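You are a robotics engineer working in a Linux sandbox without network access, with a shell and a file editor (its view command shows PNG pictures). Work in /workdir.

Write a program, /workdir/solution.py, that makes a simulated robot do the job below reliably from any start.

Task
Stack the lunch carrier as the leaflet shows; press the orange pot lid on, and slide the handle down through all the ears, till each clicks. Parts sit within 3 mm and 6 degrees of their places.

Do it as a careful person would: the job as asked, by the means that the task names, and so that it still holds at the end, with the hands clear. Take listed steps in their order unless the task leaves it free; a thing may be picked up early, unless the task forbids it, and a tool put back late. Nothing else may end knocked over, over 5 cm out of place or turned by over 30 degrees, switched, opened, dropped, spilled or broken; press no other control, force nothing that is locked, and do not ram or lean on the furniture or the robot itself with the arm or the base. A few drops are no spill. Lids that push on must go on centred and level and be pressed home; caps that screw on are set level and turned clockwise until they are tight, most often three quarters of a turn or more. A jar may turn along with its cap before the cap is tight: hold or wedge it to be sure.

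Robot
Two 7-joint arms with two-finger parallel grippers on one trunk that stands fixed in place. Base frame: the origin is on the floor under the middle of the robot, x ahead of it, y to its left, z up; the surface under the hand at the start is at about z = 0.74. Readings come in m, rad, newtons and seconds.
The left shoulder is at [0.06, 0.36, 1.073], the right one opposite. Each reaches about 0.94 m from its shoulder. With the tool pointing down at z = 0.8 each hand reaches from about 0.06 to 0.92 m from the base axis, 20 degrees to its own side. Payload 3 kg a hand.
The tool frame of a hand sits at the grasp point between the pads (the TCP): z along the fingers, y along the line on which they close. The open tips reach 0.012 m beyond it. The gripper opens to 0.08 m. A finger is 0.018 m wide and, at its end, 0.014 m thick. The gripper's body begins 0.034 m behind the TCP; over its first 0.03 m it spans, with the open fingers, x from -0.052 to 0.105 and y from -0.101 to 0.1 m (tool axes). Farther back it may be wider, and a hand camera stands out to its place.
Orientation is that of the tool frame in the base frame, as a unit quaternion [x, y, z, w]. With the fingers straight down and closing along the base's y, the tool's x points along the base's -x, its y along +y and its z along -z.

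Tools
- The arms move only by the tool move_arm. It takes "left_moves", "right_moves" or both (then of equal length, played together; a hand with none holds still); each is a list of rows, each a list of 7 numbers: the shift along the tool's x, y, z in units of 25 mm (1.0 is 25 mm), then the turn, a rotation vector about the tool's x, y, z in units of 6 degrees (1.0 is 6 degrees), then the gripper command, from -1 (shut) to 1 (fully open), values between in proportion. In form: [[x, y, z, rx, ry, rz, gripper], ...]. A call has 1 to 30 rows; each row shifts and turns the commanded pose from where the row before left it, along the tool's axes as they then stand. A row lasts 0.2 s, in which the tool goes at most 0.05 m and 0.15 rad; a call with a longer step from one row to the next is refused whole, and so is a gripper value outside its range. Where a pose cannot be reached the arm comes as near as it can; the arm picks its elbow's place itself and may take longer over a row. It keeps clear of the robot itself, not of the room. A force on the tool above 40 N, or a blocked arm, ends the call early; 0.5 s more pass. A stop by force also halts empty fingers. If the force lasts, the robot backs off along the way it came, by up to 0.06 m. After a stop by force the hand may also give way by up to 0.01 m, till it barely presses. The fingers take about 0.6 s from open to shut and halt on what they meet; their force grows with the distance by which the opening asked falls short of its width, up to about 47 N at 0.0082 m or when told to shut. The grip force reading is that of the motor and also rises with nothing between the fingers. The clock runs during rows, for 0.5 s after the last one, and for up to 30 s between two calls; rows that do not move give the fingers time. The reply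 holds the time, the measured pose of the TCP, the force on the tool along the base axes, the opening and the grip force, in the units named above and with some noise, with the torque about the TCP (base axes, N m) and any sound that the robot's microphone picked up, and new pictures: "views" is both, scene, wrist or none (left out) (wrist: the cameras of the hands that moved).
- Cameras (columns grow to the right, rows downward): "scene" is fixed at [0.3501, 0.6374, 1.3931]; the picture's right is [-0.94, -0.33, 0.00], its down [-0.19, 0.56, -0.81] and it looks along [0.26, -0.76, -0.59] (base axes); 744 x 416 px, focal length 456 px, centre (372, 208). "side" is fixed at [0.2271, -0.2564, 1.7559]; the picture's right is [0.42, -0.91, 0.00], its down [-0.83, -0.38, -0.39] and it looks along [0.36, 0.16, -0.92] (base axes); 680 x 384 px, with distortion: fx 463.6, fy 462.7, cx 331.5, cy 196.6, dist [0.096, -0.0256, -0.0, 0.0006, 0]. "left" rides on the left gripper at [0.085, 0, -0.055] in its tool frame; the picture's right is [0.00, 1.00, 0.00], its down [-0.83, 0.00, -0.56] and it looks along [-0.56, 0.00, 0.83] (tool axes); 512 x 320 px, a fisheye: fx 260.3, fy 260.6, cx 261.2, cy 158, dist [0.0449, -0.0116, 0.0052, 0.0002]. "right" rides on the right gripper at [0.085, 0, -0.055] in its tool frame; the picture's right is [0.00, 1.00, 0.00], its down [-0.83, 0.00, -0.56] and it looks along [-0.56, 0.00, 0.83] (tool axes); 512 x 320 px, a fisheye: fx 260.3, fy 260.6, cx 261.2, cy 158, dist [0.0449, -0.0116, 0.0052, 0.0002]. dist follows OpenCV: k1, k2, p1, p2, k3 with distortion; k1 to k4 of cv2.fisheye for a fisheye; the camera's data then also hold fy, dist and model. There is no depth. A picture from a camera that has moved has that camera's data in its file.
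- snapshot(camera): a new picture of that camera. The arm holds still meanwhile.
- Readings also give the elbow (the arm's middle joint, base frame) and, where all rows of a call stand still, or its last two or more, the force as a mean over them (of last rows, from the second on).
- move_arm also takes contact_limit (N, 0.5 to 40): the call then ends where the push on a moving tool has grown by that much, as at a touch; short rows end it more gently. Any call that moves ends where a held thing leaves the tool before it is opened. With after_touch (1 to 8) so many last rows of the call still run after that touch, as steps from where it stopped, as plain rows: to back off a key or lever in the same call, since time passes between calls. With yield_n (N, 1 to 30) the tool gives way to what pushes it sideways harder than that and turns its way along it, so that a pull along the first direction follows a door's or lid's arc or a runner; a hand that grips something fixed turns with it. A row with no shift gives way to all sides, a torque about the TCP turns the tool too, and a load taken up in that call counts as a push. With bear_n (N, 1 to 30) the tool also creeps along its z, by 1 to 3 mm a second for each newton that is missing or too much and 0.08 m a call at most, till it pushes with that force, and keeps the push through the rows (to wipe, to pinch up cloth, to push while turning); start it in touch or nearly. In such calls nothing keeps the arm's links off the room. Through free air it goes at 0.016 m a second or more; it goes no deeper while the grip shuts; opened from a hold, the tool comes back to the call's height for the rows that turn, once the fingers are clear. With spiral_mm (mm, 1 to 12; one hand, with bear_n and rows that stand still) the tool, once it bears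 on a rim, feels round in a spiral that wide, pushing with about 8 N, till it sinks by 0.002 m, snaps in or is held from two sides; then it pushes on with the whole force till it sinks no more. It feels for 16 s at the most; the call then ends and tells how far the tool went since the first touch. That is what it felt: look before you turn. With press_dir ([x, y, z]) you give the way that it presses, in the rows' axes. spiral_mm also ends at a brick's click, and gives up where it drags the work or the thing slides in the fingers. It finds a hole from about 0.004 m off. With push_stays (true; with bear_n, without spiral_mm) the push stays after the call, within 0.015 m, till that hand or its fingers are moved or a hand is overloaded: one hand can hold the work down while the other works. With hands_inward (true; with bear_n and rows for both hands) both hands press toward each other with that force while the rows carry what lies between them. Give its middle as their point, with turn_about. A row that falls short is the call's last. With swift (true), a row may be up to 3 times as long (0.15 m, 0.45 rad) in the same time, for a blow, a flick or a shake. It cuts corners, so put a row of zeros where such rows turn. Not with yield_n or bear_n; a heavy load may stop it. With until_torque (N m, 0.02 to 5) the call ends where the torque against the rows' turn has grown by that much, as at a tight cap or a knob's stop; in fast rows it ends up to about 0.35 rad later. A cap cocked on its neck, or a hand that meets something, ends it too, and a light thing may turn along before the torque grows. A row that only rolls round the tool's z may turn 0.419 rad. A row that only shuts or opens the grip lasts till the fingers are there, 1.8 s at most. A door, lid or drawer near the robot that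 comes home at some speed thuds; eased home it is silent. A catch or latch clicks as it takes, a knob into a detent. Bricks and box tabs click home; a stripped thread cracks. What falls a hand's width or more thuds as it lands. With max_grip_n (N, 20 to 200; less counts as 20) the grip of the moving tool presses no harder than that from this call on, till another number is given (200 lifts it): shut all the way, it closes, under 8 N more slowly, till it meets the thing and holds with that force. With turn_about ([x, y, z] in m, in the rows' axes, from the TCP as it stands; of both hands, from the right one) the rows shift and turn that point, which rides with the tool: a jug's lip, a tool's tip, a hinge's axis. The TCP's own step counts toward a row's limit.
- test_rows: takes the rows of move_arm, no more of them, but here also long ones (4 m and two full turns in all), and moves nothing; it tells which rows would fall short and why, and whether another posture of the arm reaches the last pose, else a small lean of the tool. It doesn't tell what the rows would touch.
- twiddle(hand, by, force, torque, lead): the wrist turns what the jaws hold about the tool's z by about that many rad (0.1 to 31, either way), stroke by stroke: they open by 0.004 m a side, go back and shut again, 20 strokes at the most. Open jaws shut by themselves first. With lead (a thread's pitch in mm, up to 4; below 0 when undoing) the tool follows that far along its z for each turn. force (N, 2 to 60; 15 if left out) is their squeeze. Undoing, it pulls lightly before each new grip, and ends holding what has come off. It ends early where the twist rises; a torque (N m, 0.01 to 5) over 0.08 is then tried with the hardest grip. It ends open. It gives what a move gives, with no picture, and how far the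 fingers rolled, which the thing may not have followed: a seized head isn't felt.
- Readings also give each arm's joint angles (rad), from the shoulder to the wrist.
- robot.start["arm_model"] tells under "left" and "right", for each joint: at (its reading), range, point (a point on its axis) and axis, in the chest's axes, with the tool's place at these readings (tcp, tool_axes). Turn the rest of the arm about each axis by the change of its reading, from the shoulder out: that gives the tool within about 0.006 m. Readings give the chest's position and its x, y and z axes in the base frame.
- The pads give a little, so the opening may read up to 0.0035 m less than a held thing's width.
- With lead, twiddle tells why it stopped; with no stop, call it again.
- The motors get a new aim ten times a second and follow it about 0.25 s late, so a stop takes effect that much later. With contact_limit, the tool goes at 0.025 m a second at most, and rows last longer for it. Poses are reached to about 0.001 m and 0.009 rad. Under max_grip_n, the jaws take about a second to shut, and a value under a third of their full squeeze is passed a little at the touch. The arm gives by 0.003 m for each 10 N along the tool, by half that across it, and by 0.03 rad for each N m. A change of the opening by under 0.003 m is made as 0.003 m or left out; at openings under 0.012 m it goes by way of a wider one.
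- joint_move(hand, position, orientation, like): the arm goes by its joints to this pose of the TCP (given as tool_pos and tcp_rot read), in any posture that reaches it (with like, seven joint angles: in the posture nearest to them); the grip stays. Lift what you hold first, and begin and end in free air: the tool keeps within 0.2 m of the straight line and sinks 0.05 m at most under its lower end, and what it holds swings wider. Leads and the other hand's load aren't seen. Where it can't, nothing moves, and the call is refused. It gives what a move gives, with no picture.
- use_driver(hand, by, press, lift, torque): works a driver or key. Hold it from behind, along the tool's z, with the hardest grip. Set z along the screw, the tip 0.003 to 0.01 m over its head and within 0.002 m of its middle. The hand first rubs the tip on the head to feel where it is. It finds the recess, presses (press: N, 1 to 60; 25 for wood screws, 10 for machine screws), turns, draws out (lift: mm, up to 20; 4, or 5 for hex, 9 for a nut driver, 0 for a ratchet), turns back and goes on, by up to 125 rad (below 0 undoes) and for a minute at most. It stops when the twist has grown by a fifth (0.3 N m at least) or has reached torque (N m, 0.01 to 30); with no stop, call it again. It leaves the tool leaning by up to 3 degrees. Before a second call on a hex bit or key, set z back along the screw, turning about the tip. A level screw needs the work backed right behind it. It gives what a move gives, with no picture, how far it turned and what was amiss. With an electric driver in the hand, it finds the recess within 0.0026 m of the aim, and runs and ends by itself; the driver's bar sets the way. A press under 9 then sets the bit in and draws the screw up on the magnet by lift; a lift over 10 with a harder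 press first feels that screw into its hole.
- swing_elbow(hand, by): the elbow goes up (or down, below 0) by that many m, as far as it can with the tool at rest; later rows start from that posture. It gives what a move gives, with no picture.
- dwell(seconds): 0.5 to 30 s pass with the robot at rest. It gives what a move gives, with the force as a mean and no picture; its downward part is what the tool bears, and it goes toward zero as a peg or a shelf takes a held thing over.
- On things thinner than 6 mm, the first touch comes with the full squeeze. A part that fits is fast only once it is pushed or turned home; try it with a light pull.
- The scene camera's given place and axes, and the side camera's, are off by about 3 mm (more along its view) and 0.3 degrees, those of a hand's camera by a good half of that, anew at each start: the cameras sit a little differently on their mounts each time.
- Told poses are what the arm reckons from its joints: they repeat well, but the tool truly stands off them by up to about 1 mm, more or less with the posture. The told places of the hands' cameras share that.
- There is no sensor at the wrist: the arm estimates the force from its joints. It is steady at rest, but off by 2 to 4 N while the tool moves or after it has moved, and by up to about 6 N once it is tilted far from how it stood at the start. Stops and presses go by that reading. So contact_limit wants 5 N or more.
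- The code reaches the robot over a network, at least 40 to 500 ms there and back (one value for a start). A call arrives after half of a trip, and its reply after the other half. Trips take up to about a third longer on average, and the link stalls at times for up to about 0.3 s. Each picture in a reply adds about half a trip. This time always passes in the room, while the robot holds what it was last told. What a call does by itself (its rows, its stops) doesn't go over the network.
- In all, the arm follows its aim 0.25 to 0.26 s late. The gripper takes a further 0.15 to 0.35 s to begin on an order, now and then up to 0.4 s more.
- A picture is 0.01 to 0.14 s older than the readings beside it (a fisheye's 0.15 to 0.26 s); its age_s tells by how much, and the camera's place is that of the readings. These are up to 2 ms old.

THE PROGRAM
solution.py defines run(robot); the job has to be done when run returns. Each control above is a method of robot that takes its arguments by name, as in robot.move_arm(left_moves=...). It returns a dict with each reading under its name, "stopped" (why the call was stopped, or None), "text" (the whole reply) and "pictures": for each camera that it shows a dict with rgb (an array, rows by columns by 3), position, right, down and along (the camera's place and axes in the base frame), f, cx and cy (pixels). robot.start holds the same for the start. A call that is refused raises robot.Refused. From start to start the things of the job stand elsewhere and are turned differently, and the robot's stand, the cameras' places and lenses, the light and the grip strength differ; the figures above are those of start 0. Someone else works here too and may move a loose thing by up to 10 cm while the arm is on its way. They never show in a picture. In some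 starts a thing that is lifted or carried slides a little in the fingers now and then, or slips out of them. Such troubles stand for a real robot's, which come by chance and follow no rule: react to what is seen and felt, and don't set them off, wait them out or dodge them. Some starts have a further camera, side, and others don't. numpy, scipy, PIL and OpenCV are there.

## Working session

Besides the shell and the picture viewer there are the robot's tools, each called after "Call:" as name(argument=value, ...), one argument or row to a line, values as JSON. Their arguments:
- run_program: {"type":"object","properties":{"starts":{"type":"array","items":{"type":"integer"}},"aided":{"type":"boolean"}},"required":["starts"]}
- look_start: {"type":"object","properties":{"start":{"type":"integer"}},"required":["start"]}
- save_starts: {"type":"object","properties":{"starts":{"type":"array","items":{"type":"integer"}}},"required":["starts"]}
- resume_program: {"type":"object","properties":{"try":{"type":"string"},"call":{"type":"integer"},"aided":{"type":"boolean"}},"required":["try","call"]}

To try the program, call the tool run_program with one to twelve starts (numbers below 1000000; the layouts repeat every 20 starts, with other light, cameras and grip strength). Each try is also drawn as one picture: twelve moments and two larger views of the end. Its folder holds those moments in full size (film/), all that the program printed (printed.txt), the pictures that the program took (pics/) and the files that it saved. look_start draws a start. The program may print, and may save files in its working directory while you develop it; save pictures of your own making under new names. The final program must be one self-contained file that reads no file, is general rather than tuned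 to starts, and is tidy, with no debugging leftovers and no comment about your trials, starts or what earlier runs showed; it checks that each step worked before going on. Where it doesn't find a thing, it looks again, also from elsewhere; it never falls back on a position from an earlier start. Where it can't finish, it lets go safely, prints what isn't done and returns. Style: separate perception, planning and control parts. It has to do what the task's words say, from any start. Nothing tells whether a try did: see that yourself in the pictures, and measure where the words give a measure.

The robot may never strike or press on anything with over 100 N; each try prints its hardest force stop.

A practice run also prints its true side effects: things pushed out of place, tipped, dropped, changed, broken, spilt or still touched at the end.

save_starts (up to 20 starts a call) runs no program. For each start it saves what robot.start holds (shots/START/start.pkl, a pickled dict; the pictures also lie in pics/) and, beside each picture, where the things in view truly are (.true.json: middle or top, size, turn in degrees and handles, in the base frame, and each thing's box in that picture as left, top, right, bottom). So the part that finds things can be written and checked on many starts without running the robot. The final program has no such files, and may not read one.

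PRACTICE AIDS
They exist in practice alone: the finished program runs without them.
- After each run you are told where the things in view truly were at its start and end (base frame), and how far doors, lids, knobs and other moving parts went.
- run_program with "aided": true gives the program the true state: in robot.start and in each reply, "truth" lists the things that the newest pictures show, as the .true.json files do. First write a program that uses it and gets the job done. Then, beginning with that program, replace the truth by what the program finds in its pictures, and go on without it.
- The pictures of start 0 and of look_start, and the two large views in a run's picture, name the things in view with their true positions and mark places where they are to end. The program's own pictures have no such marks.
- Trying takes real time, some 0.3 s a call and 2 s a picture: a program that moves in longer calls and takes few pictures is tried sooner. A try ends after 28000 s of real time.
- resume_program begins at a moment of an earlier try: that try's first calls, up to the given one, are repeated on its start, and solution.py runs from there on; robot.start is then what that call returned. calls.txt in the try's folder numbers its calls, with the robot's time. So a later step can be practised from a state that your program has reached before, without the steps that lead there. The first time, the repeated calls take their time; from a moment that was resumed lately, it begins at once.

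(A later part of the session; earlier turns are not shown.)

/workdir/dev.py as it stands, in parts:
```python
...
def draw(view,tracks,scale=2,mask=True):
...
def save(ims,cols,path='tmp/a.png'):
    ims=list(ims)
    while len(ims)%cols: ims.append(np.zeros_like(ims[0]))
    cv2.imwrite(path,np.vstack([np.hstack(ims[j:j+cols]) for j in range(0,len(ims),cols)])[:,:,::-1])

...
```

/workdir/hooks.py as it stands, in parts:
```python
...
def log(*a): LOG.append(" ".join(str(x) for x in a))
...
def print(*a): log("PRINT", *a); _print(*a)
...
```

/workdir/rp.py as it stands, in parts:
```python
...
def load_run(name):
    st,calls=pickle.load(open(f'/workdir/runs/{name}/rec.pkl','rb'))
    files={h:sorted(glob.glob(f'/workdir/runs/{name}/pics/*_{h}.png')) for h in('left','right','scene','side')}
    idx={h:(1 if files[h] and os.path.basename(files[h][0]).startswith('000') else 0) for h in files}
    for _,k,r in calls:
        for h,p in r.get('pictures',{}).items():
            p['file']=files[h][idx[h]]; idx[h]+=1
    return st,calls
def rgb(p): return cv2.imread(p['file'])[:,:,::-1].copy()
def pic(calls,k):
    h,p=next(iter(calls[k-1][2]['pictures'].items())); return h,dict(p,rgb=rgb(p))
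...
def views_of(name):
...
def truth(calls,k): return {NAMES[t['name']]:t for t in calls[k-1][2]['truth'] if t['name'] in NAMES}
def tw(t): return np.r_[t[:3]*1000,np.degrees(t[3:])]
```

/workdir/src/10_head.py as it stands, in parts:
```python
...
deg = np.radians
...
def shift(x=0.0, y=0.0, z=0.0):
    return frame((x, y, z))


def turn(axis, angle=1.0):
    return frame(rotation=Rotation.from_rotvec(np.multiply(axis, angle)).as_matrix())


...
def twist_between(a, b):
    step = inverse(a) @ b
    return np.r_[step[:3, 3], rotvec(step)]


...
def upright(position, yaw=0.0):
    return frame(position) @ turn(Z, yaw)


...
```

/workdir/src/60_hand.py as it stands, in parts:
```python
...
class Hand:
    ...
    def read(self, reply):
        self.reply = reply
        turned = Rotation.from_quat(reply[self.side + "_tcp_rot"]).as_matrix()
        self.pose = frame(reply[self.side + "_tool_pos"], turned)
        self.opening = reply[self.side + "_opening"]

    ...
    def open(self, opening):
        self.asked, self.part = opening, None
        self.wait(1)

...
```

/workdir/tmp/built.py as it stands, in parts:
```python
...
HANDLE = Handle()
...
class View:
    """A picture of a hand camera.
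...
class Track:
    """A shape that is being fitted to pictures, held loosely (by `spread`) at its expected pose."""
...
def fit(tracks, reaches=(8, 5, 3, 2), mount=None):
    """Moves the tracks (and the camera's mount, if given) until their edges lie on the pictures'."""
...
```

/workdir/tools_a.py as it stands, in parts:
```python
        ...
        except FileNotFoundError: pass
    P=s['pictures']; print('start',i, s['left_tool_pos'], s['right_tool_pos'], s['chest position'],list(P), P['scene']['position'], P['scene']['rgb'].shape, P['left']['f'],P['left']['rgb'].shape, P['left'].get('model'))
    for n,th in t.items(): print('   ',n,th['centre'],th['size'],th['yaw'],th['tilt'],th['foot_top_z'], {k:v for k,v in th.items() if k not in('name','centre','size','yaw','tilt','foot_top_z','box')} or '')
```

Call:
run_program(
  starts=[41,42,44,46,47,48,49,50,51,52,53,54],
  aided=true,
)

```text
start 41: the program ran to its end; ended at 328 s after 191 calls; force stops 0; side effects: none; picture: runs/020_start41/film.png
truly, at the start (base frame, m): cream rice tin middle [0.656, -0.118, 0.779], turned -10.0 degrees; green vegetable tin middle [0.646, 0.122, 0.779], turned -90.0 degrees; yellow inner lid middle [0.647, 0.277, 0.761], turned -90.0 degrees; red tempeh tin middle [0.468, 0.104, 0.779], turned -95.0 degrees; sambal pot middle [0.531, -0.029, 0.766], turned 118.0 degrees; cream top lid middle [0.442, 0.287, 0.768], turned 143.0 degrees; orange pot lid middle [0.492, -0.159, 0.757], turned 143.0 degrees; strap handle middle [0.569, -0.308, 0.76], turned -90.0 degrees; grey work board middle [0.56, -0.078, 0.746], turned -90.0 degrees; lunch carrier leaflet middle [0.911, 0.154, 0.873], turned -94.0 degrees
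truly, at the end (base frame, m): cream rice tin middle [0.656, -0.118, 0.779], turned -10.0 degrees; green vegetable tin middle [0.655, -0.118, 0.827], turned 171.0 degrees; yellow inner lid middle [0.655, -0.118, 0.836], turned -112.0 degrees; red tempeh tin middle [0.655, -0.119, 0.875], turned 171.0 degrees; sambal pot middle [0.654, -0.119, 0.868], turned 125.0 degrees; cream top lid middle [0.654, -0.119, 0.912], turned 122.0 degrees; orange pot lid middle [0.654, -0.119, 0.88], turned 120.0 degrees; strap handle middle [0.656, -0.118, 0.877], turned 171.0 degrees
The carrier is stacked; pot lid and handle clicked.

start 42: the program ran to its end; ended at 532 s after 300 calls; force stops 0; side effects: none; picture: runs/020_start42/film.png
truly, at the start (base frame, m): cream rice tin middle [0.544, -0.288, 0.779], turned 88.0 degrees; green vegetable tin middle [0.577, -0.019, 0.779], turned -91.0 degrees; yellow inner lid middle [0.578, 0.136, 0.761], turned -91.0 degrees; red tempeh tin middle [0.372, 0.012, 0.779], turned -167.0 degrees; sambal pot middle [0.418, -0.168, 0.766], turned -55.0 degrees; cream top lid middle [0.352, 0.191, 0.768], turned -30.0 degrees; orange pot lid middle [0.423, -0.262, 0.757], turned 34.0 degrees; strap handle middle [0.497, -0.449, 0.76], turned -91.0 degrees; grey work board middle [0.49, -0.219, 0.746], turned -91.0 degrees; lunch carrier leaflet middle [0.852, 0.022, 0.873], turned -83.0 degrees
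truly, at the end (base frame, m): cream rice tin middle [0.56, -0.29, 0.779], turned 176.0 degrees; green vegetable tin middle [0.56, -0.289, 0.827], turned 177.0 degrees; yellow inner lid middle [0.56, -0.289, 0.836], turned -94.0 degrees; red tempeh tin middle [0.559, -0.289, 0.875], turned 176.0 degrees; sambal pot middle [0.56, -0.289, 0.868], turned -59.0 degrees; cream top lid middle [0.559, -0.29, 0.912], turned -45.0 degrees; orange pot lid middle [0.56, -0.289, 0.88], turned 66.0 degrees; strap handle middle [0.56, -0.29, 0.877], turned 176.0 degrees
Setback with the cream top lid: the cream top lid slipped out of the fingers.
Setback with the cream top lid: the cream top lid slipped out of the fingers.
Setback with the handle: the handle slipped out of the fingers.
Setback with the handle: the handle slipped out of the fingers.
The carrier is stacked; pot lid and handle clicked.

start 44: the program ran to its end; ended at 704 s after 360 calls; force stops 0; side effects: none; picture: runs/020_start44/film.png
truly, at the start (base frame, m): cream rice tin middle [0.768, -0.093, 0.779], turned 93.0 degrees; green vegetable tin middle [0.737, 0.117, 0.779], turned -90.0 degrees; yellow inner lid middle [0.774, 0.288, 0.761], turned -6.0 degrees; red tempeh tin middle [0.527, 0.07, 0.779], turned -171.0 degrees; sambal pot middle [0.561, -0.08, 0.766], turned 161.0 degrees; cream top lid middle [0.563, 0.332, 0.768], turned -40.0 degrees; orange pot lid middle [0.57, -0.173, 0.757], turned 54.0 degrees; strap handle middle [0.662, -0.313, 0.76], turned -90.0 degrees; grey work board middle [0.652, -0.083, 0.746], turned -90.0 degrees
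truly, at the end (base frame, m): cream rice tin middle [0.767, -0.095, 0.779], turned 175.0 degrees; green vegetable tin middle [0.767, -0.096, 0.827], turned -5.0 degrees; yellow inner lid middle [0.767, -0.096, 0.836], turned -40.0 degrees; red tempeh tin middle [0.767, -0.096, 0.875], turned 175.0 degrees; sambal pot middle [0.767, -0.096, 0.868], turned 141.0 degrees; cream top lid middle [0.767, -0.097, 0.912], turned -60.0 degrees; orange pot lid middle [0.767, -0.096, 0.88], turned 93.0 degrees; strap handle middle [0.767, -0.095, 0.877], turned 175.0 degrees
Setback with the yellow inner lid: the yellow inner lid slipped out of the fingers.
Setback with the sambal pot: the sambal pot slipped out of the fingers.
Setback with the cream top lid: the cream top lid slipped out of the fingers.
Setback with the handle: the handle slipped out of the fingers.
The carrier is stacked; pot lid and handle clicked.

start 46: the program ran to its end; ended at 494 s after 219 calls; force stops 0; side effects: none; picture: runs/020_start46/film.png
truly, at the start (base frame, m): cream rice tin middle [0.71, -0.149, 0.779], turned 99.0 degrees; green vegetable tin middle [0.679, 0.015, 0.779], turned -89.0 degrees; yellow inner lid middle [0.676, 0.17, 0.761], turned -89.0 degrees; red tempeh tin middle [0.519, 0.012, 0.779], turned -89.0 degrees; sambal pot middle [0.493, -0.111, 0.766], turned -61.0 degrees; cream top lid middle [0.536, 0.233, 0.768], turned 99.0 degrees; orange pot lid middle [0.587, -0.239, 0.757], turned 140.0 degrees; strap handle middle [0.613, -0.416, 0.76], turned -89.0 degrees; grey work board middle [0.598, -0.186, 0.746], turned -89.0 degrees
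truly, at the end (base frame, m): cream rice tin middle [0.67, -0.14, 0.779], turned 176.0 degrees; green vegetable tin middle [0.669, -0.14, 0.827], turned 176.0 degrees; yellow inner lid middle [0.669, -0.14, 0.836], turned -93.0 degrees; red tempeh tin middle [0.669, -0.14, 0.875], turned 176.0 degrees; sambal pot middle [0.669, -0.14, 0.868], turned -66.0 degrees; cream top lid middle [0.668, -0.14, 0.912], turned 84.0 degrees; orange pot lid middle [0.669, -0.14, 0.88], turned 120.0 degrees; strap handle middle [0.67, -0.14, 0.877], turned 176.0 degrees
Setback with the green tin: the cream tin is not where it was.
The carrier is stacked; pot lid and handle clicked.

start 47: the program ran to its end; ended at 725 s after 324 calls; force stops 0; side effects: none; picture: runs/020_start47/film.png
truly, at the start (base frame, m): cream rice tin middle [0.609, -0.093, 0.779], turned 117.0 degrees; green vegetable tin middle [0.585, 0.12, 0.779], turned -90.0 degrees; yellow inner lid middle [0.606, 0.294, 0.761], turned 34.0 degrees; red tempeh tin middle [0.406, 0.115, 0.779], turned 8.0 degrees; sambal pot middle [0.409, -0.023, 0.766], turned -7.0 degrees; cream top lid middle [0.408, 0.325, 0.768], turned -153.0 degrees; orange pot lid middle [0.44, -0.149, 0.757], turned -166.0 degrees; strap handle middle [0.51, -0.31, 0.76], turned -90.0 degrees; grey work board middle [0.5, -0.08, 0.746], turned -90.0 degrees; lunch carrier leaflet middle [0.869, 0.15, 0.873], turned -94.0 degrees
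truly, at the end (base frame, m): cream rice tin middle [0.56, -0.079, 0.779], turned 176.0 degrees; green vegetable tin middle [0.559, -0.079, 0.827], turned 176.0 degrees; yellow inner lid middle [0.559, -0.079, 0.836], turned 18.0 degrees; red tempeh tin middle [0.559, -0.079, 0.875], turned -4.0 degrees; sambal pot middle [0.558, -0.079, 0.868], turned 4.0 degrees; cream top lid middle [0.559, -0.079, 0.912], turned -172.0 degrees; orange pot lid middle [0.558, -0.079, 0.88], turned -169.0 degrees; strap handle middle [0.56, -0.079, 0.877], turned 176.0 degrees
Setback with the green tin: the cream tin has moved.
Setback with the green tin: the green tin slipped out of the fingers.
Setback with the cream top lid: the cream top lid slipped out of the fingers.
Setback with the cream top lid: the cream top lid slipped out of the fingers.
Setback with the handle: the handle slipped out of the fingers.
The carrier is stacked; pot lid and handle clicked.

start 48: the program ran to its end; ended at 392 s after 209 calls; force stops 0; side effects: none; picture: runs/020_start48/film.png
truly, at the start (base frame, m): cream rice tin middle [0.659, -0.145, 0.779], turned 174.0 degrees; green vegetable tin middle [0.635, 0.121, 0.779], turned -91.0 degrees; yellow inner lid middle [0.637, 0.276, 0.761], turned -91.0 degrees; red tempeh tin middle [0.437, 0.055, 0.779], turned 7.0 degrees; sambal pot middle [0.449, -0.047, 0.766], turned -91.0 degrees; cream top lid middle [0.46, 0.297, 0.768], turned -167.0 degrees; orange pot lid middle [0.471, -0.132, 0.757], turned 61.0 degrees; strap handle middle [0.556, -0.308, 0.76], turned -91.0 degrees; grey work board middle [0.548, -0.078, 0.746], turned -91.0 degrees; lunch carrier leaflet middle [0.899, 0.141, 0.873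], turned -97.0 degrees
truly, at the end (base frame, m): cream rice tin middle [0.659, -0.145, 0.779], turned 174.0 degrees; green vegetable tin middle [0.658, -0.145, 0.827], turned 174.0 degrees; yellow inner lid middle [0.658, -0.145, 0.836], turned -110.0 degrees; red tempeh tin middle [0.658, -0.145, 0.875], turned -6.0 degrees; sambal pot middle [0.658, -0.146, 0.868], turned -95.0 degrees; cream top lid middle [0.657, -0.146, 0.912], turned 175.0 degrees; orange pot lid middle [0.658, -0.146, 0.88], turned 55.0 degrees; strap handle middle [0.659, -0.145, 0.877], turned 174.0 degrees
Setback with the green tin: the green tin has moved.
The carrier is stacked; pot lid and handle clicked.

start 49: the program ran to its end; ended at 816 s after 415 calls; force stops 0; side effects: none; picture: runs/020_start49/film.png
truly, at the start (base frame, m): cream rice tin middle [0.602, -0.276, 0.779], turned -105.0 degrees; green vegetable tin middle [0.635, -0.03, 0.779], turned -90.0 degrees; yellow inner lid middle [0.669, 0.13, 0.761], turned 119.0 degrees; red tempeh tin middle [0.441, -0.054, 0.779], turned 135.0 degrees; sambal pot middle [0.45, -0.2, 0.766], turned -90.0 degrees; cream top lid middle [0.456, 0.194, 0.768], turned -9.0 degrees; orange pot lid middle [0.45, -0.29, 0.757], turned -90.0 degrees; strap handle middle [0.56, -0.46, 0.76], turned -90.0 degrees; lunch carrier leaflet middle [0.881, 0.018, 0.873], turned -96.0 degrees; grey work board middle [0.55, -0.23, 0.746], turned -90.0 degrees
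truly, at the end (base frame, m): cream rice tin middle [0.6, -0.276, 0.779], turned 175.0 degrees; green vegetable tin middle [0.599, -0.275, 0.827], turned 175.0 degrees; red tempeh tin middle [0.599, -0.276, 0.875], turned 175.0 degrees; sambal pot middle [0.598, -0.277, 0.868], turned -95.0 degrees; cream top lid middle [0.6, -0.276, 0.912], turned -27.0 degrees; orange pot lid middle [0.598, -0.277, 0.88], turned -80.0 degrees; strap handle middle [0.536, -0.497, 0.76], turned -90.0 degrees
Setback with the yellow inner lid: the yellow inner lid has moved.
Setback with the handle: the handle has moved.
Setback with the handle: the handle does not sit in the hand as it should.
Setback with the handle: the handle is not there to be pressed.
Setback with the handle: the handle is not there to be pressed.
Setback with the handle: the handle is not where it was.
Setback with the handle: the handle is not there to be pressed.
Setback with the handle: the handle is not there to be pressed.
Setback with the handle: the handle is not there to be pressed.
Setback with the handle: the handle is not there to be pressed.
Setback with the handle: the handle is not where it was.
Not done: handle.

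start 50: the program ran to its end; ended at 422 s after 221 calls; force stops 0; side effects: none; picture: runs/020_start50/film.png
truly, at the start (base frame, m): cream rice tin middle [0.551, -0.11, 0.779], turned -85.0 degrees; green vegetable tin middle [0.583, 0.139, 0.779], turned -90.0 degrees; yellow inner lid middle [0.582, 0.294, 0.761], turned -90.0 degrees; red tempeh tin middle [0.423, 0.138, 0.779], turned -90.0 degrees; sambal pot middle [0.431, 0.007, 0.766], turned -171.0 degrees; cream top lid middle [0.397, 0.31, 0.768], turned -136.0 degrees; orange pot lid middle [0.398, -0.122, 0.757], turned -90.0 degrees; strap handle middle [0.508, -0.292, 0.76], turned -90.0 degrees; lunch carrier leaflet middle [0.816, 0.185, 0.873], turned -94.0 degrees; grey work board middle [0.498, -0.062, 0.746], turned -90.0 degrees
truly, at the end (base frame, m): cream rice tin middle [0.542, -0.08, 0.779], turned -5.0 degrees; green vegetable tin middle [0.542, -0.079, 0.827], turned 175.0 degrees; yellow inner lid middle [0.541, -0.079, 0.836], turned -108.0 degrees; red tempeh tin middle [0.541, -0.079, 0.875], turned 176.0 degrees; sambal pot middle [0.54, -0.079, 0.868], turned -160.0 degrees; cream top lid middle [0.54, -0.078, 0.912], turned -154.0 degrees; orange pot lid middle [0.54, -0.079, 0.88], turned -94.0 degrees; strap handle middle [0.542, -0.08, 0.877], turned 176.0 degrees
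Setback with the green tin: the cream tin is not where it was.
The carrier is stacked; pot lid and handle clicked.

start 51: the program ran to its end; ended at 399 s after 220 calls; force stops 0; side effects: none; picture: runs/020_start51/film.png
truly, at the start (base frame, m): cream rice tin middle [0.668, -0.164, 0.779], turned -89.0 degrees; green vegetable tin middle [0.633, 0.107, 0.779], turned -90.0 degrees; yellow inner lid middle [0.633, 0.262, 0.761], turned -90.0 degrees; red tempeh tin middle [0.449, 0.061, 0.779], turned 84.0 degrees; sambal pot middle [0.445, -0.05, 0.766], turned -76.0 degrees; cream top lid middle [0.491, 0.291, 0.768], turned 47.0 degrees; orange pot lid middle [0.485, -0.166, 0.757], turned -132.0 degrees; strap handle middle [0.555, -0.323, 0.76], turned -90.0 degrees; lunch carrier leaflet middle [0.91, 0.163, 0.873], turned -89.0 degrees; grey work board middle [0.547, -0.093, 0.746], turned -90.0 degrees
truly, at the end (base frame, m): cream rice tin middle [0.668, -0.165, 0.779], turned 174.0 degrees; green vegetable tin middle [0.667, -0.165, 0.827], turned 175.0 degrees; yellow inner lid middle [0.667, -0.164, 0.836], turned -83.0 degrees; red tempeh tin middle [0.667, -0.165, 0.875], turned -6.0 degrees; sambal pot middle [0.667, -0.166, 0.868], turned -82.0 degrees; cream top lid middle [0.667, -0.165, 0.912], turned 28.0 degrees; orange pot lid middle [0.667, -0.166, 0.88], turned -138.0 degrees; strap handle middle [0.668, -0.165, 0.877], turned 174.0 degrees
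The carrier is stacked; pot lid and handle clicked.

start 52: the program ran to its end; ended at 378 s after 204 calls; force stops 0; side effects: none; picture: runs/020_start52/film.png
truly, at the start (base frame, m): cream rice tin middle [0.542, -0.201, 0.779], turned -176.0 degrees; green vegetable tin middle [0.585, 0.02, 0.779], turned -90.0 degrees; yellow inner lid middle [0.585, 0.175, 0.761], turned -90.0 degrees; red tempeh tin middle [0.393, -0.005, 0.779], turned -26.0 degrees; sambal pot middle [0.428, -0.15, 0.766], turned -172.0 degrees; cream top lid middle [0.358, 0.243, 0.768], turned 73.0 degrees; orange pot lid middle [0.421, -0.218, 0.757], turned 6.0 degrees; strap handle middle [0.51, -0.41, 0.76], turned -90.0 degrees; lunch carrier leaflet middle [0.815, 0.052, 0.873], turned -92.0 degrees; grey work board middle [0.5, -0.18, 0.746], turned -90.0 degrees
truly, at the end (base frame, m): cream rice tin middle [0.562, -0.2, 0.779], turned 175.0 degrees; green vegetable tin middle [0.562, -0.2, 0.827], turned 176.0 degrees; yellow inner lid middle [0.562, -0.2, 0.836], turned -94.0 degrees; red tempeh tin middle [0.561, -0.199, 0.875], turned -5.0 degrees; sambal pot middle [0.56, -0.199, 0.868], turned -147.0 degrees; cream top lid middle [0.56, -0.2, 0.912], turned 55.0 degrees; orange pot lid middle [0.56, -0.199, 0.88], turned 0.0 degrees; strap handle middle [0.562, -0.2, 0.877], turned 175.0 degrees
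The carrier is stacked; pot lid and handle clicked.

start 53: the program ran to its end; ended at 776 s after 387 calls; force stops 0; side effects: none; picture: runs/020_start53/film.png
truly, at the start (base frame, m): cream rice tin middle [0.68, -0.157, 0.779], turned 107.0 degrees; green vegetable tin middle [0.691, 0.067, 0.779], turned -90.0 degrees; yellow inner lid middle [0.691, 0.222, 0.761], turned -90.0 degrees; red tempeh tin middle [0.512, 0.039, 0.779], turned 148.0 degrees; sambal pot middle [0.505, -0.102, 0.766], turned -90.0 degrees; cream top lid middle [0.521, 0.282, 0.768], turned -36.0 degrees; orange pot lid middle [0.521, -0.223, 0.757], turned -150.0 degrees; strap handle middle [0.614, -0.363, 0.76], turned -90.0 degrees; grey work board middle [0.605, -0.132, 0.746], turned -90.0 degrees
truly, at the end (base frame, m): cream rice tin middle [0.68, -0.156, 0.779], turned 176.0 degrees; green vegetable tin middle [0.681, -0.157, 0.827], turned 176.0 degrees; yellow inner lid middle [0.682, -0.157, 0.836], turned -84.0 degrees; red tempeh tin middle [0.682, -0.157, 0.875], turned 176.0 degrees; sambal pot middle [0.682, -0.158, 0.868], turned -99.0 degrees; cream top lid middle [0.681, -0.158, 0.912], turned -57.0 degrees; orange pot lid middle [0.682, -0.158, 0.88], turned 174.0 degrees; strap handle middle [0.68, -0.156, 0.877], turned 176.0 degrees
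Setback with the cream top lid: the cream top lid did not stay in its seat.
Setback with the handle: the handle slipped out of the fingers.
Setback with the handle: the handle slipped out of the fingers.
Setback with the handle: the handle does not go through the ears.
Setback with the handle: the handle slipped out of the fingers.
The carrier is stacked; pot lid and handle clicked.

start 54: the program ran to its end; ended at 504 s after 279 calls; force stops 0; side effects: none; picture: runs/020_start54/film.png
truly, at the start (base frame, m): cream rice tin middle [0.752, -0.187, 0.779], turned -88.0 degrees; green vegetable tin middle [0.727, 0.001, 0.779], turned -89.0 degrees; yellow inner lid middle [0.759, 0.159, 0.761], turned -165.0 degrees; red tempeh tin middle [0.54, 0.0, 0.779], turned -110.0 degrees; sambal pot middle [0.616, -0.205, 0.766], turned 152.0 degrees; cream top lid middle [0.518, 0.179, 0.768], turned -67.0 degrees; orange pot lid middle [0.557, -0.272, 0.757], turned -178.0 degrees; strap handle middle [0.66, -0.43, 0.76], turned -89.0 degrees; grey work board middle [0.646, -0.2, 0.746], turned -89.0 degrees
truly, at the end (base frame, m): cream rice tin middle [0.759, -0.172, 0.779], turned -11.0 degrees; green vegetable tin middle [0.758, -0.173, 0.827], turned -11.0 degrees; yellow inner lid middle [0.757, -0.173, 0.836], turned -148.0 degrees; red tempeh tin middle [0.758, -0.173, 0.875], turned 169.0 degrees; sambal pot middle [0.758, -0.173, 0.868], turned 141.0 degrees; cream top lid middle [0.758, -0.174, 0.912], turned -91.0 degrees; orange pot lid middle [0.758, -0.173, 0.88], turned -174.0 degrees; strap handle middle [0.759, -0.172, 0.877], turned 169.0 degrees
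Setback with the green tin: the cream tin slipped out of the fingers.
Setback with the green tin: the cream tin slipped out of the fingers.
Setback with the handle: the handle slipped out of the fingers.
The carrier is stacked; pot lid and handle clicked.
```

```bash
cd /workdir; sed -n '/add handle/,$p' runs/020_start49/log.txt | cut -c1-150 | head -60
```

```text
#184 add handle
#184 look_at_stack
     fit #186 cream top lid sup 0.99 sh 1.00 g [0] d [-0.2  0.2 -0.   0.  -0.   0. ] z 895.5
   route handle 0.0 right last lean 0 [ 597.4 -275.9  969.6]
     fit #189 handle sup 0.58 sh 1.00 g [0] d [-3.8 -1.1  2.  -0.5 -0.2  0.2] z 757.8
#189 take right handle
   feel #190 False [-0.2 -0.3 -0.5 -0.5 -0.  -0. ] F [-1.2, -1.0, 1.2] z 795.0
     fit #191 handle sup 0.60 sh 0.94 g [2] d [ 0.2  3.   6.9 -0.5  0.2  3.3] z 761.8
PRINT Setback with the handle: the handle has moved.
#191 free_hands
#193 survey
     fit #203 cream top lid sup 0.97 sh 1.00 g [0] d [-0.3  0.2  0.2  0.   0.   0. ] z 895.7
   found level 751.3 missing []
#203 look_at_stack
     fit #206 cream top lid sup 0.99 sh 1.00 g [0] d [ 0.2 -0.1  0.   0.  -0.   0. ] z 895.6
   route handle 3.0 right last lean 0 [ 597.6 -276.   969.6]
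     fit #209 handle sup 0.61 sh 1.00 g [0] d [-2.3 -1.1 -0.1 -0.4 -0.1  0.3] z 757.7
#209 take right handle
   feel #210 False [ 0.4  0.3 -0.1 -0.1 -0.2 -0. ] F [-0.2, -0.7, 0.2] z 794.7
     fit #211 handle sup 0.60 sh 0.91 g [2] d [ 2.7 -0.2 -2.6  0.5 -0.1  0.2] z 758.6
   feel #213 False [-0.2 -0.3  0.5 -0.1  0.1 -0.1] F [-0.8, 0.3, -0.6] z 765.3
   shut 0.0026 28.4
#216 slide_in right
     fit #219 handle sup 0.39 sh 0.57 g [0] d [ 0.   0.7  3.  -0.6 -0.  -0. ] z 1147.4
     fit #222 handle sup 0.42 sh 0.56 g [0] d [ 0.   0.4 -1.1 -0.1 -0.  -0. ] z 1095.1
   feel #223 False [ 0.3 -0.2  0.1 -0.2  0.2  0.2] F [1.0, -2.2, 0.0] z 1060.6
   feel #225 False [ 1.2 -0.1 -1.9  0.5 -0.2  0.1] F [1.5, -0.8, -0.3] z 937.0
     fit #227 handle sup 0.40 sh 0.56 g [0] d [ 0.   0.2 -0.4 -0.5 -0.  -0. ] z 1095.9
     fit #231 handle sup 0.38 sh 0.56 g [0] d [ 0.   0.2  0.  -0.  -0.  -0. ] z 1096.2
   feel #232 False [-0.5  0.3 -0.  -0.2 -0.1 -0.1] F [-0.3, -2.5, -0.8] z 1060.2
   feel #234 False [ 0.3  0.4  0.9  0.2 -0.1 -0.2] F [0.1, -1.0, 1.2] z 936.5
     fit #236 handle sup 0.40 sh 0.56 g [0] d [ 0.  -0.   0.7 -0.  -0.  -0. ] z 1096.7
     fit #240 handle sup 0.40 sh 0.56 g [0] d [ 0.  0.  2.  0. -0. -0.] z 1097.6
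   feel #241 False [-0.   0.4 -0.6 -0.2 -0.2 -0.1] F [0.0, -2.0, -0.6] z 1058.0
   feel #243 False [ 1.3  0.2  0.6 -0.2 -0.2 -0.1] F [1.3, -1.4, -0.1] z 934.8
     fit #245 handle sup 0.39 sh 0.56 g [0] d [ 0.  -0.   0.1 -0.1 -0.  -0. ] z 1096.3
     fit #249 handle sup 0.39 sh 0.56 g [0] d [ 0.   0.  -0.2  0.1 -0.   0. ] z 1095.7
   feel #250 False [-0.  -0.4 -0.1 -0.1 -0.2  0.1] F [0.4, -0.8, -2.8] z 1058.1
   feel #252 False [ 0.1  0.1  1.9 -0.1  0.2 -0.1] F [0.8, -0.9, 0.0] z 933.7
     fit #254 handle sup 0.38 sh 0.56 g [0] d [ 0.   0.1  0.3  0.  -0.   0. ] z 1096.8
     fit #258 handle sup 0.40 sh 0.56 g [0] d [ 0.  -0.  -0.1  0.  -0.  -0. ] z 1096.1
   feel #259 False [ 0.3 -0.2  0.5 -0.1 -0.2  0.2] F [1.7, -2.2, -0.8] z 1058.2
   feel #261 False [ 1.1 -0.1  0.8 -0.1  0.1 -0.2] F [1.0, -1.4, -0.4] z 934.5
     fit #263 handle sup 0.38 sh 0.57 g [0] d [ 0.  -0.  -0.1 -0.1 -0.   0. ] z 1095.7
     fit #267 handle sup 0.36 sh 0.56 g [0] d [ 0.   0.1  0.2 -0.  -0.   0. ] z 1096.1
PRINT Setback with the handle: the handle does not sit in the hand as it should.
#267 free_hands
#267 set_down right
     fit #271 handle sup 0.36 sh 0.57 g [2] d [-0.  -0.7  6.6  0.2  0.  -0. ] z 832.0
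   #272 stopped in row 23 (right hand): the force on the tool changed by as mu
   feel #272 True [ 0.4 -0.3 -4.6 -0.1  0.1  0.4] F [-0.2, -1.5, 1.2] z 765.2
     fit #275 handle sup 0.54 sh 0.99 g [0] d [-3.3 -0.6  1.3 -0.2  0.2  0.1] z 758.2
#277 survey
     fit #287 cream top lid sup 0.97 sh 1.00 g [0] d [-0.4 -0.   0.   0.  -0.   0. ] z 895.6
     search handle 0.31 {} [ 448.9 -510.4  759. ]
     fit #287 handle sup 0.40 sh 0.84 g [0] d [-0.   1.1 -1.1 -1.8 -1.3  3.3] z 968.5
   found level 751.3 missing []
#289 press_home right handle
   shut 0.0 19.9
   feel #291 False [-0.7  0.6 -0.6  0.1 -0.2 -0.1] F [-0.1, -1.0, 0.4] z 996.7
```

```bash
cd /workdir && sed -n '/add cream top/,$p' runs/020_start53/log.txt | cut -c1-150 | grep -v "shut\|free_hands\|found level\|route"
```

```text
#162 add cream top lid
     fit #165 cream top lid sup 0.99 sh 1.00 g [0] d [-0.2  0.   0.3  0.1 -0.1  0. ] z 752.5
#165 take right cream top lid
   feel #166 False [ 0.1  0.3 -0.   0.1  0.2  0.1] F [0.2, -1.0, 2.1] z 812.5
     fit #167 cream top lid sup 0.99 sh 0.95 g [0] d [-0.1  0.3  0.3  0.1 -0.1  0. ] z 752.5
   feel #169 False [-0.4  0.3  0.4  0.1 -0.3 -0. ] F [0.5, -0.9, -1.2] z 782.1
#172 put_in_stack right
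     fit #175 cream top lid sup 0.74 sh 0.68 g [0] d [ 0.3  0.1  0.8  0.3 -0.4 -0. ] z 923.1
     fit #175 red tin sup 0.69 sh 0.42 g [0] d [ 0.1  0.2 -0.   0.  -0.  -1.9] z 848.0
   stack moved [ 0.1  0.2 -0.   0.  -0.  -1.9]
   feel #176 False [ 0.4 -0.9 -0.7 -0.1  0.1  0.3] F [-0.1, -0.5, -0.2] z 939.2
     fit #177 cream top lid sup 0.75 sh 0.68 g [0] d [-0.  0. -0.  0.  0.  0.] z 909.6
     fit #177 red tin sup 0.68 sh 0.42 g [0] d [-0.  -0.1 -0.  -0.  -0.   0.7] z 848.0
   feel #178 False [-0.4  0.5  0.3 -0.1  0.1 -0.3] F [1.2, 0.3, -0.9] z 933.2
   feel #179 False [-0.2  0.3 -2.1  0.2 -0.3  0.2] F [1.8, 0.2, 0.8] z 926.1
     fit #180 cream top lid sup 0.76 sh 0.68 g [0] d [ 0.2  0.1 -0.   0.3 -0.2 -0. ] z 896.4
     fit #180 red tin sup 0.42 sh 0.53 g [0] d [ 0.1  0.2  0.  -0.   0.   1.1] z 848.0
   seated? cream top lid True [ 0.5  0.3  0.5  0.3 -0.4 -0. ] from base [  0.5   0.3 -11.1]
     fit #183 cream top lid sup 0.94 sh 1.00 g [0] d [ 3.4  0.3  0.3  0.1 -0.4 -0. ] z 896.3
   seated? cream top lid False [ 3.4  0.3  0.3  0.1 -0.4 -0. ] from base [  3.2  -0.5 -10.9]
PRINT Setback with the cream top lid: the cream top lid did not stay in its seat.
#185 survey
     fit #195 red tin sup 0.55 sh 1.00 g [0] d [ 2.5 -0.3 -1.  -0.  -0.   1.9] z 847.0
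     search cream top lid 0.17 {} [833.5  72.4 752. ]
     search cream top lid 0.99 {'on_board': False} [ 681.1 -156.4  896.3]
     fit #198 cream top lid sup 0.97 sh 1.00 g [0] d [ 0.4  0.5  0.  -0.5  0.4 -0. ] z 896.3
#198 take right cream top lid
   feel #199 False [-0.6 -0.3  0.3  0.4 -0.   0.3] F [1.3, 0.0, 0.1] z 956.0
     fit #200 cream top lid sup 0.97 sh 0.95 g [0] d [ 0.2  0.   0.1  0.1  0.  -0. ] z 896.4
   feel #202 False [-0.4  0.1  0.1  0.   0.2 -0.2] F [2.0, 0.5, 1.5] z 926.3
#205 put_in_stack right
     fit #207 cream top lid sup 0.86 sh 0.68 g [0] d [-0.2  0.3 -0.  -0.  -0.3 -0. ] z 922.1
     fit #207 red tin sup 0.64 sh 0.37 g [0] d [ 2.8 -0.4 -0.   0.  -0.   1.4] z 847.9
   stack moved [ 2.8 -0.4 -0.   0.  -0.   1.4]
   feel #208 False [-0.1 -0.3  0.1 -0.  -0.4  0.3] F [1.3, -0.1, 0.0] z 938.8
     fit #209 cream top lid sup 0.87 sh 0.68 g [0] d [ 0.  -0.  -0.  -0.  -0.1 -0. ] z 909.1
     fit #209 red tin sup 0.66 sh 0.36 g [0] d [ 0.1  0.1 -0.   0.   0.  -0.4] z 847.9
   feel #210 False [ 0.1 -0.   0.4  0.1  0.2 -0. ] F [-0.3, -0.1, -0.7] z 933.5
   feel #211 False [-0.3  0.3 -1.7 -0.1 -0.1 -0. ] F [-1.1, 0.8, 3.1] z 926.1
     fit #212 cream top lid sup 0.89 sh 0.68 g [0] d [ 0.2 -0.   0.1  0.  -0.3 -0. ] z 896.3
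     fit #212 red tin sup 0.37 sh 0.63 g [0] d [ 0.   0.4 -0.   0.   0.   0.1] z 847.9
   seated? cream top lid True [ 0.7  0.   0.3  0.  -0.4 -0. ] from base [ 0.6  0.2 -0. ]
     fit #215 cream top lid sup 0.96 sh 1.00 g [0] d [ 0.7 -0.1  0.4 -0.1 -0.3 -0. ] z 896.4
   seated? cream top lid True [ 0.7 -0.1  0.4 -0.1 -0.3  0. ] from base [ 0.6 -0.  -0. ]
#215 add handle
#215 look_at_stack
     fit #217 cream top lid sup 0.95 sh 1.00 g [0] d [-0.1 -0.3  0.2 -0.  -0.   0. ] z 896.2
     fit #220 handle sup 0.82 sh 1.00 g [0] d [ 0.2  0.1  2.8 -0.  -0.4  0.1] z 759.8
#220 take right handle
   feel #221 False [ 0.3 -1.   0.7  0.2  0.6  0. ] F [0.8, -1.8, -0.4] z 795.9
     fit #222 handle sup 0.69 sh 0.95 g [0] d [-0.1  0.  -0.2 -0.1 -0.1  0. ] z 759.7
   feel #224 False [ 0.2 -0.2 -0.3 -0.1  0.2 -0. ] F [1.1, 0.5, -0.5] z 766.7
#227 slide_in right
   #228 stopped in row 8 (right hand): the held thing left the tool; the comma heard: thud
PRINT Setback with the handle: the handle slipped out of the fingers.
#230 survey
     fit #240 cream top lid sup 0.96 sh 1.00 g [0] d [-0.2 -0.7  0.6  0.  -0.  -0. ] z 896.5
#240 look_at_stack
     fit #243 cream top lid sup 0.95 sh 1.00 g [0] d [ 0.  -0.1  0.3  0.  -0.  -0. ] z 896.2
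     fit #246 handle sup 0.81 sh 1.00 g [0] d [ 0.1 -0.2  2.8 -0.1 -0.2  0.1] z 759.5
#246 take right handle
   feel #247 False [-0.2 -0.6  0.3  0.1  0.2 -0. ] F [1.7, 0.4, 1.3] z 796.0
     fit #248 handle sup 0.76 sh 0.95 g [0] d [ 0.   0.  -0.6 -0.  -0.  -0. ] z 759.7
   feel #250 False [-0.   0.6 -0.7  0.  -0.2 -0.1] F [0.0, -0.6, 0.7] z 767.1
#253 slide_in right
   #254 stopped in row 13 (right hand): the held thing left the tool; the comm heard: thud
PRINT Setback with the handle: the handle slipped out of the fingers.
#255 survey
     fit #265 cream top lid sup 0.99 sh 1.00 g [0] d [-0.2 -0.7  0.5  0.  -0.  -0. ] z 896.5
#265 look_at_stack
     fit #268 cream top lid sup 0.95 sh 1.00 g [0] d [ 0.   0.1  0.2 -0.  -0.   0. ] z 896.2
     fit #271 handle sup 0.65 sh 1.00 g [0] d [-3.  -1.6 -4.3 -0.6 -0.1  0.5] z 758.1
#271 take right handle
   feel #272 False [ 0.   0.3  0.1 -0.2 -0.1 -0.1] F [1.6, 0.0, 0.2] z 795.0
     fit #273 handle sup 0.63 sh 0.93 g [0] d [ 3.   0.1 -1.  -0.1 -0.1  0.1] z 759.8
   feel #275 False [-0.1 -0.2 -0.4  0.  -0.1  0.2] F [0.9, -0.7, -0.1] z 767.0
#278 slide_in right
     fit #281 handle sup 0.52 sh 0.61 g [0] d [-0.   0.1 -5.5 -1.  -0.  -0. ] z 1142.1
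     fit #284 handle sup 0.55 sh 0.61 g [0] d [ 0.   0.  -0.2  0.2 -0.  -0. ] z 1096.1
   feel #285 False [ 0.4  0.1  0.1 -0.3 -0.4  0.1] F [0.6, -1.9, -2.1] z 1068.6
   feel #287 False [ 1.  -0.1  0.  -0.1  0.3  0.3] F [-0.6, -1.2, -0.6] z 944.7
     fit #289 handle sup 0.55 sh 0.61 g [0] d [ 0.   0.  -0.1 -0.4 -0.  -0. ] z 1096.7
     fit #293 handle sup 0.51 sh 0.62 g [0] d [ 0.  -0.8 -0.8  0.5 -0.  -0. ] z 1095.3
   feel #294 False [ 0.8  0.7  0.4  0.  -0.1 -0.4] F [1.3, -1.8, 0.9] z 1069.8
   feel #296 False [-2.5  1.  -0.7  0.2 -0.  -0.1] F [1.7, -0.1, 0.2] z 942.1
     fit #298 handle sup 0.59 sh 0.62 g [0] d [ 0.   0.3  0.2 -0.6 -0.  -0. ] z 1096.6
     fit #302 handle sup 0.51 sh 0.61 g [0] d [ 0.   0.7  0.4 -0.2 -0.  -0. ] z 1097.0
   feel #303 False [ 0.4  0.3  0.4  0.1  0.2 -0.1] F [0.5, 0.4, 0.1] z 1068.8
   feel #305 False [ 0.8  0.4  1.7  0.1  0.1 -0.1] F [0.5, -1.9, -0.2] z 944.7
     fit #307 handle sup 0.57 sh 0.61 g [0] d [ 0.   0.1 -0.   0.  -0.  -0. ] z 1096.5
     fit #311 handle sup 0.56 sh 0.61 g [0] d [ 0. -0.  0.  0. -0. -0.] z 1095.8
   feel #312 False [ 0.1  0.   0.1  0.   0.1 -0.1] F [0.6, -1.5, -1.2] z 1068.5
   feel #314 False [ 0.5  1.   1.2  0.   0.1 -0.1] F [0.8, -1.8, -1.6] z 944.4
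     fit #316 handle sup 0.55 sh 0.61 g [0] d [ 0.   0.   0.1 -0.1 -0.  -0. ] z 1097.5
     fit #320 handle sup 0.55 sh 0.62 g [0] d [-0.  -0.9 -0.9  0.5 -0.  -0. ] z 1095.3
   feel #321 False [ 0.7  0.4 -0.3  0.1  0.2  0.2] F [0.7, -1.8, -1.6] z 1069.8
   feel #323 False [ 1.   0.7  0.2 -0.4 -0.1 -0. ] F [1.0, 0.0, -1.4] z 945.6
     fit #325 handle sup 0.54 sh 0.62 g [0] d [-0.  -0.1 -0.3 -0.4 -0.  -0. ] z 1096.6
     fit #329 handle sup 0.57 sh 0.62 g [0] d [ 0.   0.3  0.2 -0.1 -0.  -0. ] z 1096.2
   feel #330 False [ 0.4 -0.2 -0.1  0.1  0.4 -0. ] F [0.7, 0.0, 0.1] z 1069.7
   feel #332 False [ 0.4  0.6 -1.2  0.2  0.2 -0.1] F [0.8, -0.1, -1.2] z 945.2
PRINT Setback with the handle: the handle does not go through the ears.
#333 set_down right
   #336 stopped in row 12 (right hand): the held thing left the tool; the comm
PRINT Setback with the handle: the handle slipped out of the fingers.
#338 survey
     fit #348 cream top lid sup 0.98 sh 1.00 g [0] d [-0.2 -1.4  0.7 -0.  -0.  -0. ] z 896.6
#348 look_at_stack
     fit #351 cream top lid sup 0.96 sh 1.00 g [0] d [ 0.2 -1.   0.3 -0.  -0.   0. ] z 896.3
     fit #354 handle sup 0.80 sh 1.00 g [0] d [ 1.9  0.   2.4  0.  -0.4 -0. ] z 759.7
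#354 take right handle
   feel #355 False [-0.  -0.1  0.2  0.   0.2 -0.1] F [2.2, 0.0, 2.0] z 796.2
     fit #356 handle sup 0.66 sh 0.96 g [0] d [-3.  -1.1 -0.9 -0.3  0.1  0.1] z 758.6
   feel #358 False [-0.5 -0.3 -0.2 -0.1 -0.1 -0. ] F [0.8, 0.0, 1.1] z 765.5
#361 slide_in right
     fit #364 handle sup 0.70 sh 0.59 g [0] d [-0.  -0.1  0.7  0.4 -0.  -0. ] z 1147.2
     fit #367 handle sup 0.72 sh 0.59 g [0] d [ 0.   0.1 -3.7  0.3 -0.  -0. ] z 1092.3
   feel #368 False [-0.3 -0.5 -0.4  0.2  0.1  0.2] F [0.8, 0.8, 0.9] z 1065.1
   #370 stopped in row 17 (right hand): the force on the tool changed by as mu
   feel #370 True [ 7.  -0.6  2.2 -0.3 -0.  -0. ] F [-0.7, -0.2, 1.6] z 947.9
#376 press_home right handle
   feel #378 False [-0.2 -0.5 -0.2 -0.1 -0.1  0. ] F [0.3, -0.9, 0.6] z 996.7
   #379 stopped in row 8 (right hand): the force on the tool changed by as muc
   feel #379 True [ -0.4  -0.6 -12.5  -0.1  -0.1   0. ] F [1.2, -0.5, 1.5] z 991.0
   #384 None heard: snap
PRINT The carrier is stacked; pot lid and handle clicked.
```

```bash
cd /workdir && python - <<'E'
from rp import *
st,c49=load_run('020_start49'); st,c53=load_run('020_start53')
ims=[]
for calls,ks in ((c49,(189,211,222)),(c53,(273,284,367))):
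    for k in ks:
        im=np.ascontiguousarray(pic(calls,k)[1]['rgb']); cv2.putText(im,str(k),(4,16),0,0.5,(255,255,0)); ims.append(im)
        print(k,calls[k-1][2]['right_tool_pos'],[(t['centre'],t['yaw'],t['tilt']) for t in calls[k-1][2]['truth'] if 'handle' in t['name']])
save(ims,3)
E
```

```text
189 [0.5083, -0.5228, 0.8323] [([0.56, -0.46, 0.76], -90.0, 90)]
211 [0.5139, -0.5195, 0.795] [([0.56, -0.46, 0.76], -90.0, 90)]
222 [0.5352, -0.2765, 1.0689] [([0.598, -0.276, 1.027], 175.0, 0)]
273 [0.5535, -0.4204, 0.7952] [([0.614, -0.362, 0.76], -90.0, 90)]
284 [0.6186, -0.1592, 1.0778] [([0.681, -0.158, 1.018], 176.0, 1)]
367 [0.6188, -0.1595, 1.0714] [([0.681, -0.16, 1.001], 176.0, 1)]
```

View /workdir/tmp/a.png

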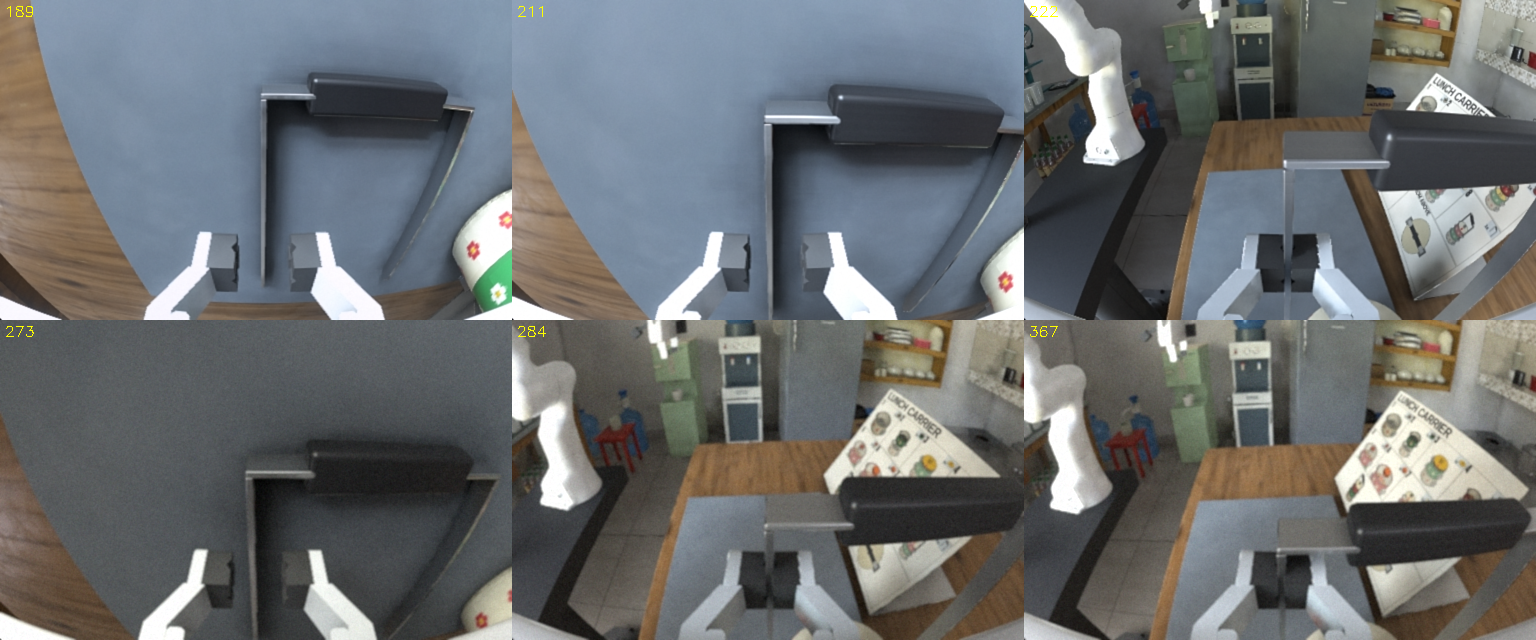

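```bash
cd /workdir; cat > hd.py <<'E'
"""collect handle pictures with truth from runs"""
from rp import *
def collect(names):
    out=[]
    for name in names:
        calls,view=views_of(name); log=open(f'runs/{name}/log.txt').read()
        ks=sorted({int(k) for k in re.findall(r'fit #(\d+) handle',log)})
        seen=0
        for k in ks:
            r=calls[k-1][2]
            if 'right' not in r.get('pictures',{}): continue
            t=truth(calls,k).get(HANDLE)
            if not t: continue
            c=np.array(t['centre']); held=r['right_opening']<0.005
            if t['tilt']>80 and c[2]<0.765: kind='lying'; T=upright([c[0],c[1],0.7595],deg(t['yaw']))@turn(X,np.pi/2)@shift(z=0.0915)
            elif t['tilt']<5 and held: kind='held'; T=upright(c+0.0915*Z,deg(t['yaw'])); seen+=1
            else: continue
            if kind=='lying' and r['right_tool_pos'][2]>0.9 or seen>4 and kind=='held': continue
            tp=truth(calls,k); v=view(k); v.free
            out.append(dict(name=name,k=k,kind=kind,T=T,view=v))
    return out
if __name__=='__main__':
    names=sorted(os.path.basename(p) for pat in sys.argv[1:] for p in glob.glob('runs/'+pat))
    D=collect(names); print(len(D),sum(d['kind']=='held' for d in D))
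    pickle.dump([dict(d,view={k:(v.astype(np.float16) if k=='rgb' else v) for k,v in d['view'].__dict__.items()}) for d in D],open('tmp/hd.pkl','wb'))
def load(path='tmp/hd.pkl'):
    D=pickle.load(open(path,'rb'))
    for d in D:
        v=View.__new__(View); v.__dict__=d['view']; v.rgb=v.rgb.astype(np.float32); d['view']=v
    return D
E
python hd.py '019_*' '020_*'; python - <<'E'
from hd import *
D=load(); ims=[]
L=[d for d in D if d['kind']=='lying' and d['view'].tool[2,3]<0.81]; H=[d for d in D if d['kind']=='held']
pick=[L[i] for i in (0,5,12,17)]+[H[i] for i in (0,14)]
for d in pick:
    t=Track(HANDLE.edges,d['T'],[d['view']],[.002,.002,.002,.01,.01,.01]); fit([t],(3,2,1.5)); print(d['name'],d['k'],t.support,tw(twist_between(d['T'],t.pose)))
    ims.append(draw(d['view'],[t],2,False)[::-1,::-1][140:500,460:1024])
save(ims,2)
E
```

```text
93 34
019_start0 274 0.8501621286613047 [-0.32  0.15  0.28 -0.09 -0.56  0.28]
020_start41 160 0.7659584569695096 [-1.03  0.6   0.46 -0.23  0.03 -0.01]
020_start46 189 0.7743589954587339 [ 0.22  0.5   0.75 -0.06  0.25 -0.12]
020_start49 211 0.8304661008831726 [ 0.09  0.8   1.52 -0.17  0.09  0.11]
019_start0 351 0.8069736462275688 [-0.08 -0.36 -0.81  0.12 -0.29  0.22]
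020_start47 303 0.7725598724892551 [-0.32 -0.45 -0.08 -0.03 -0.2  -0.09]
```

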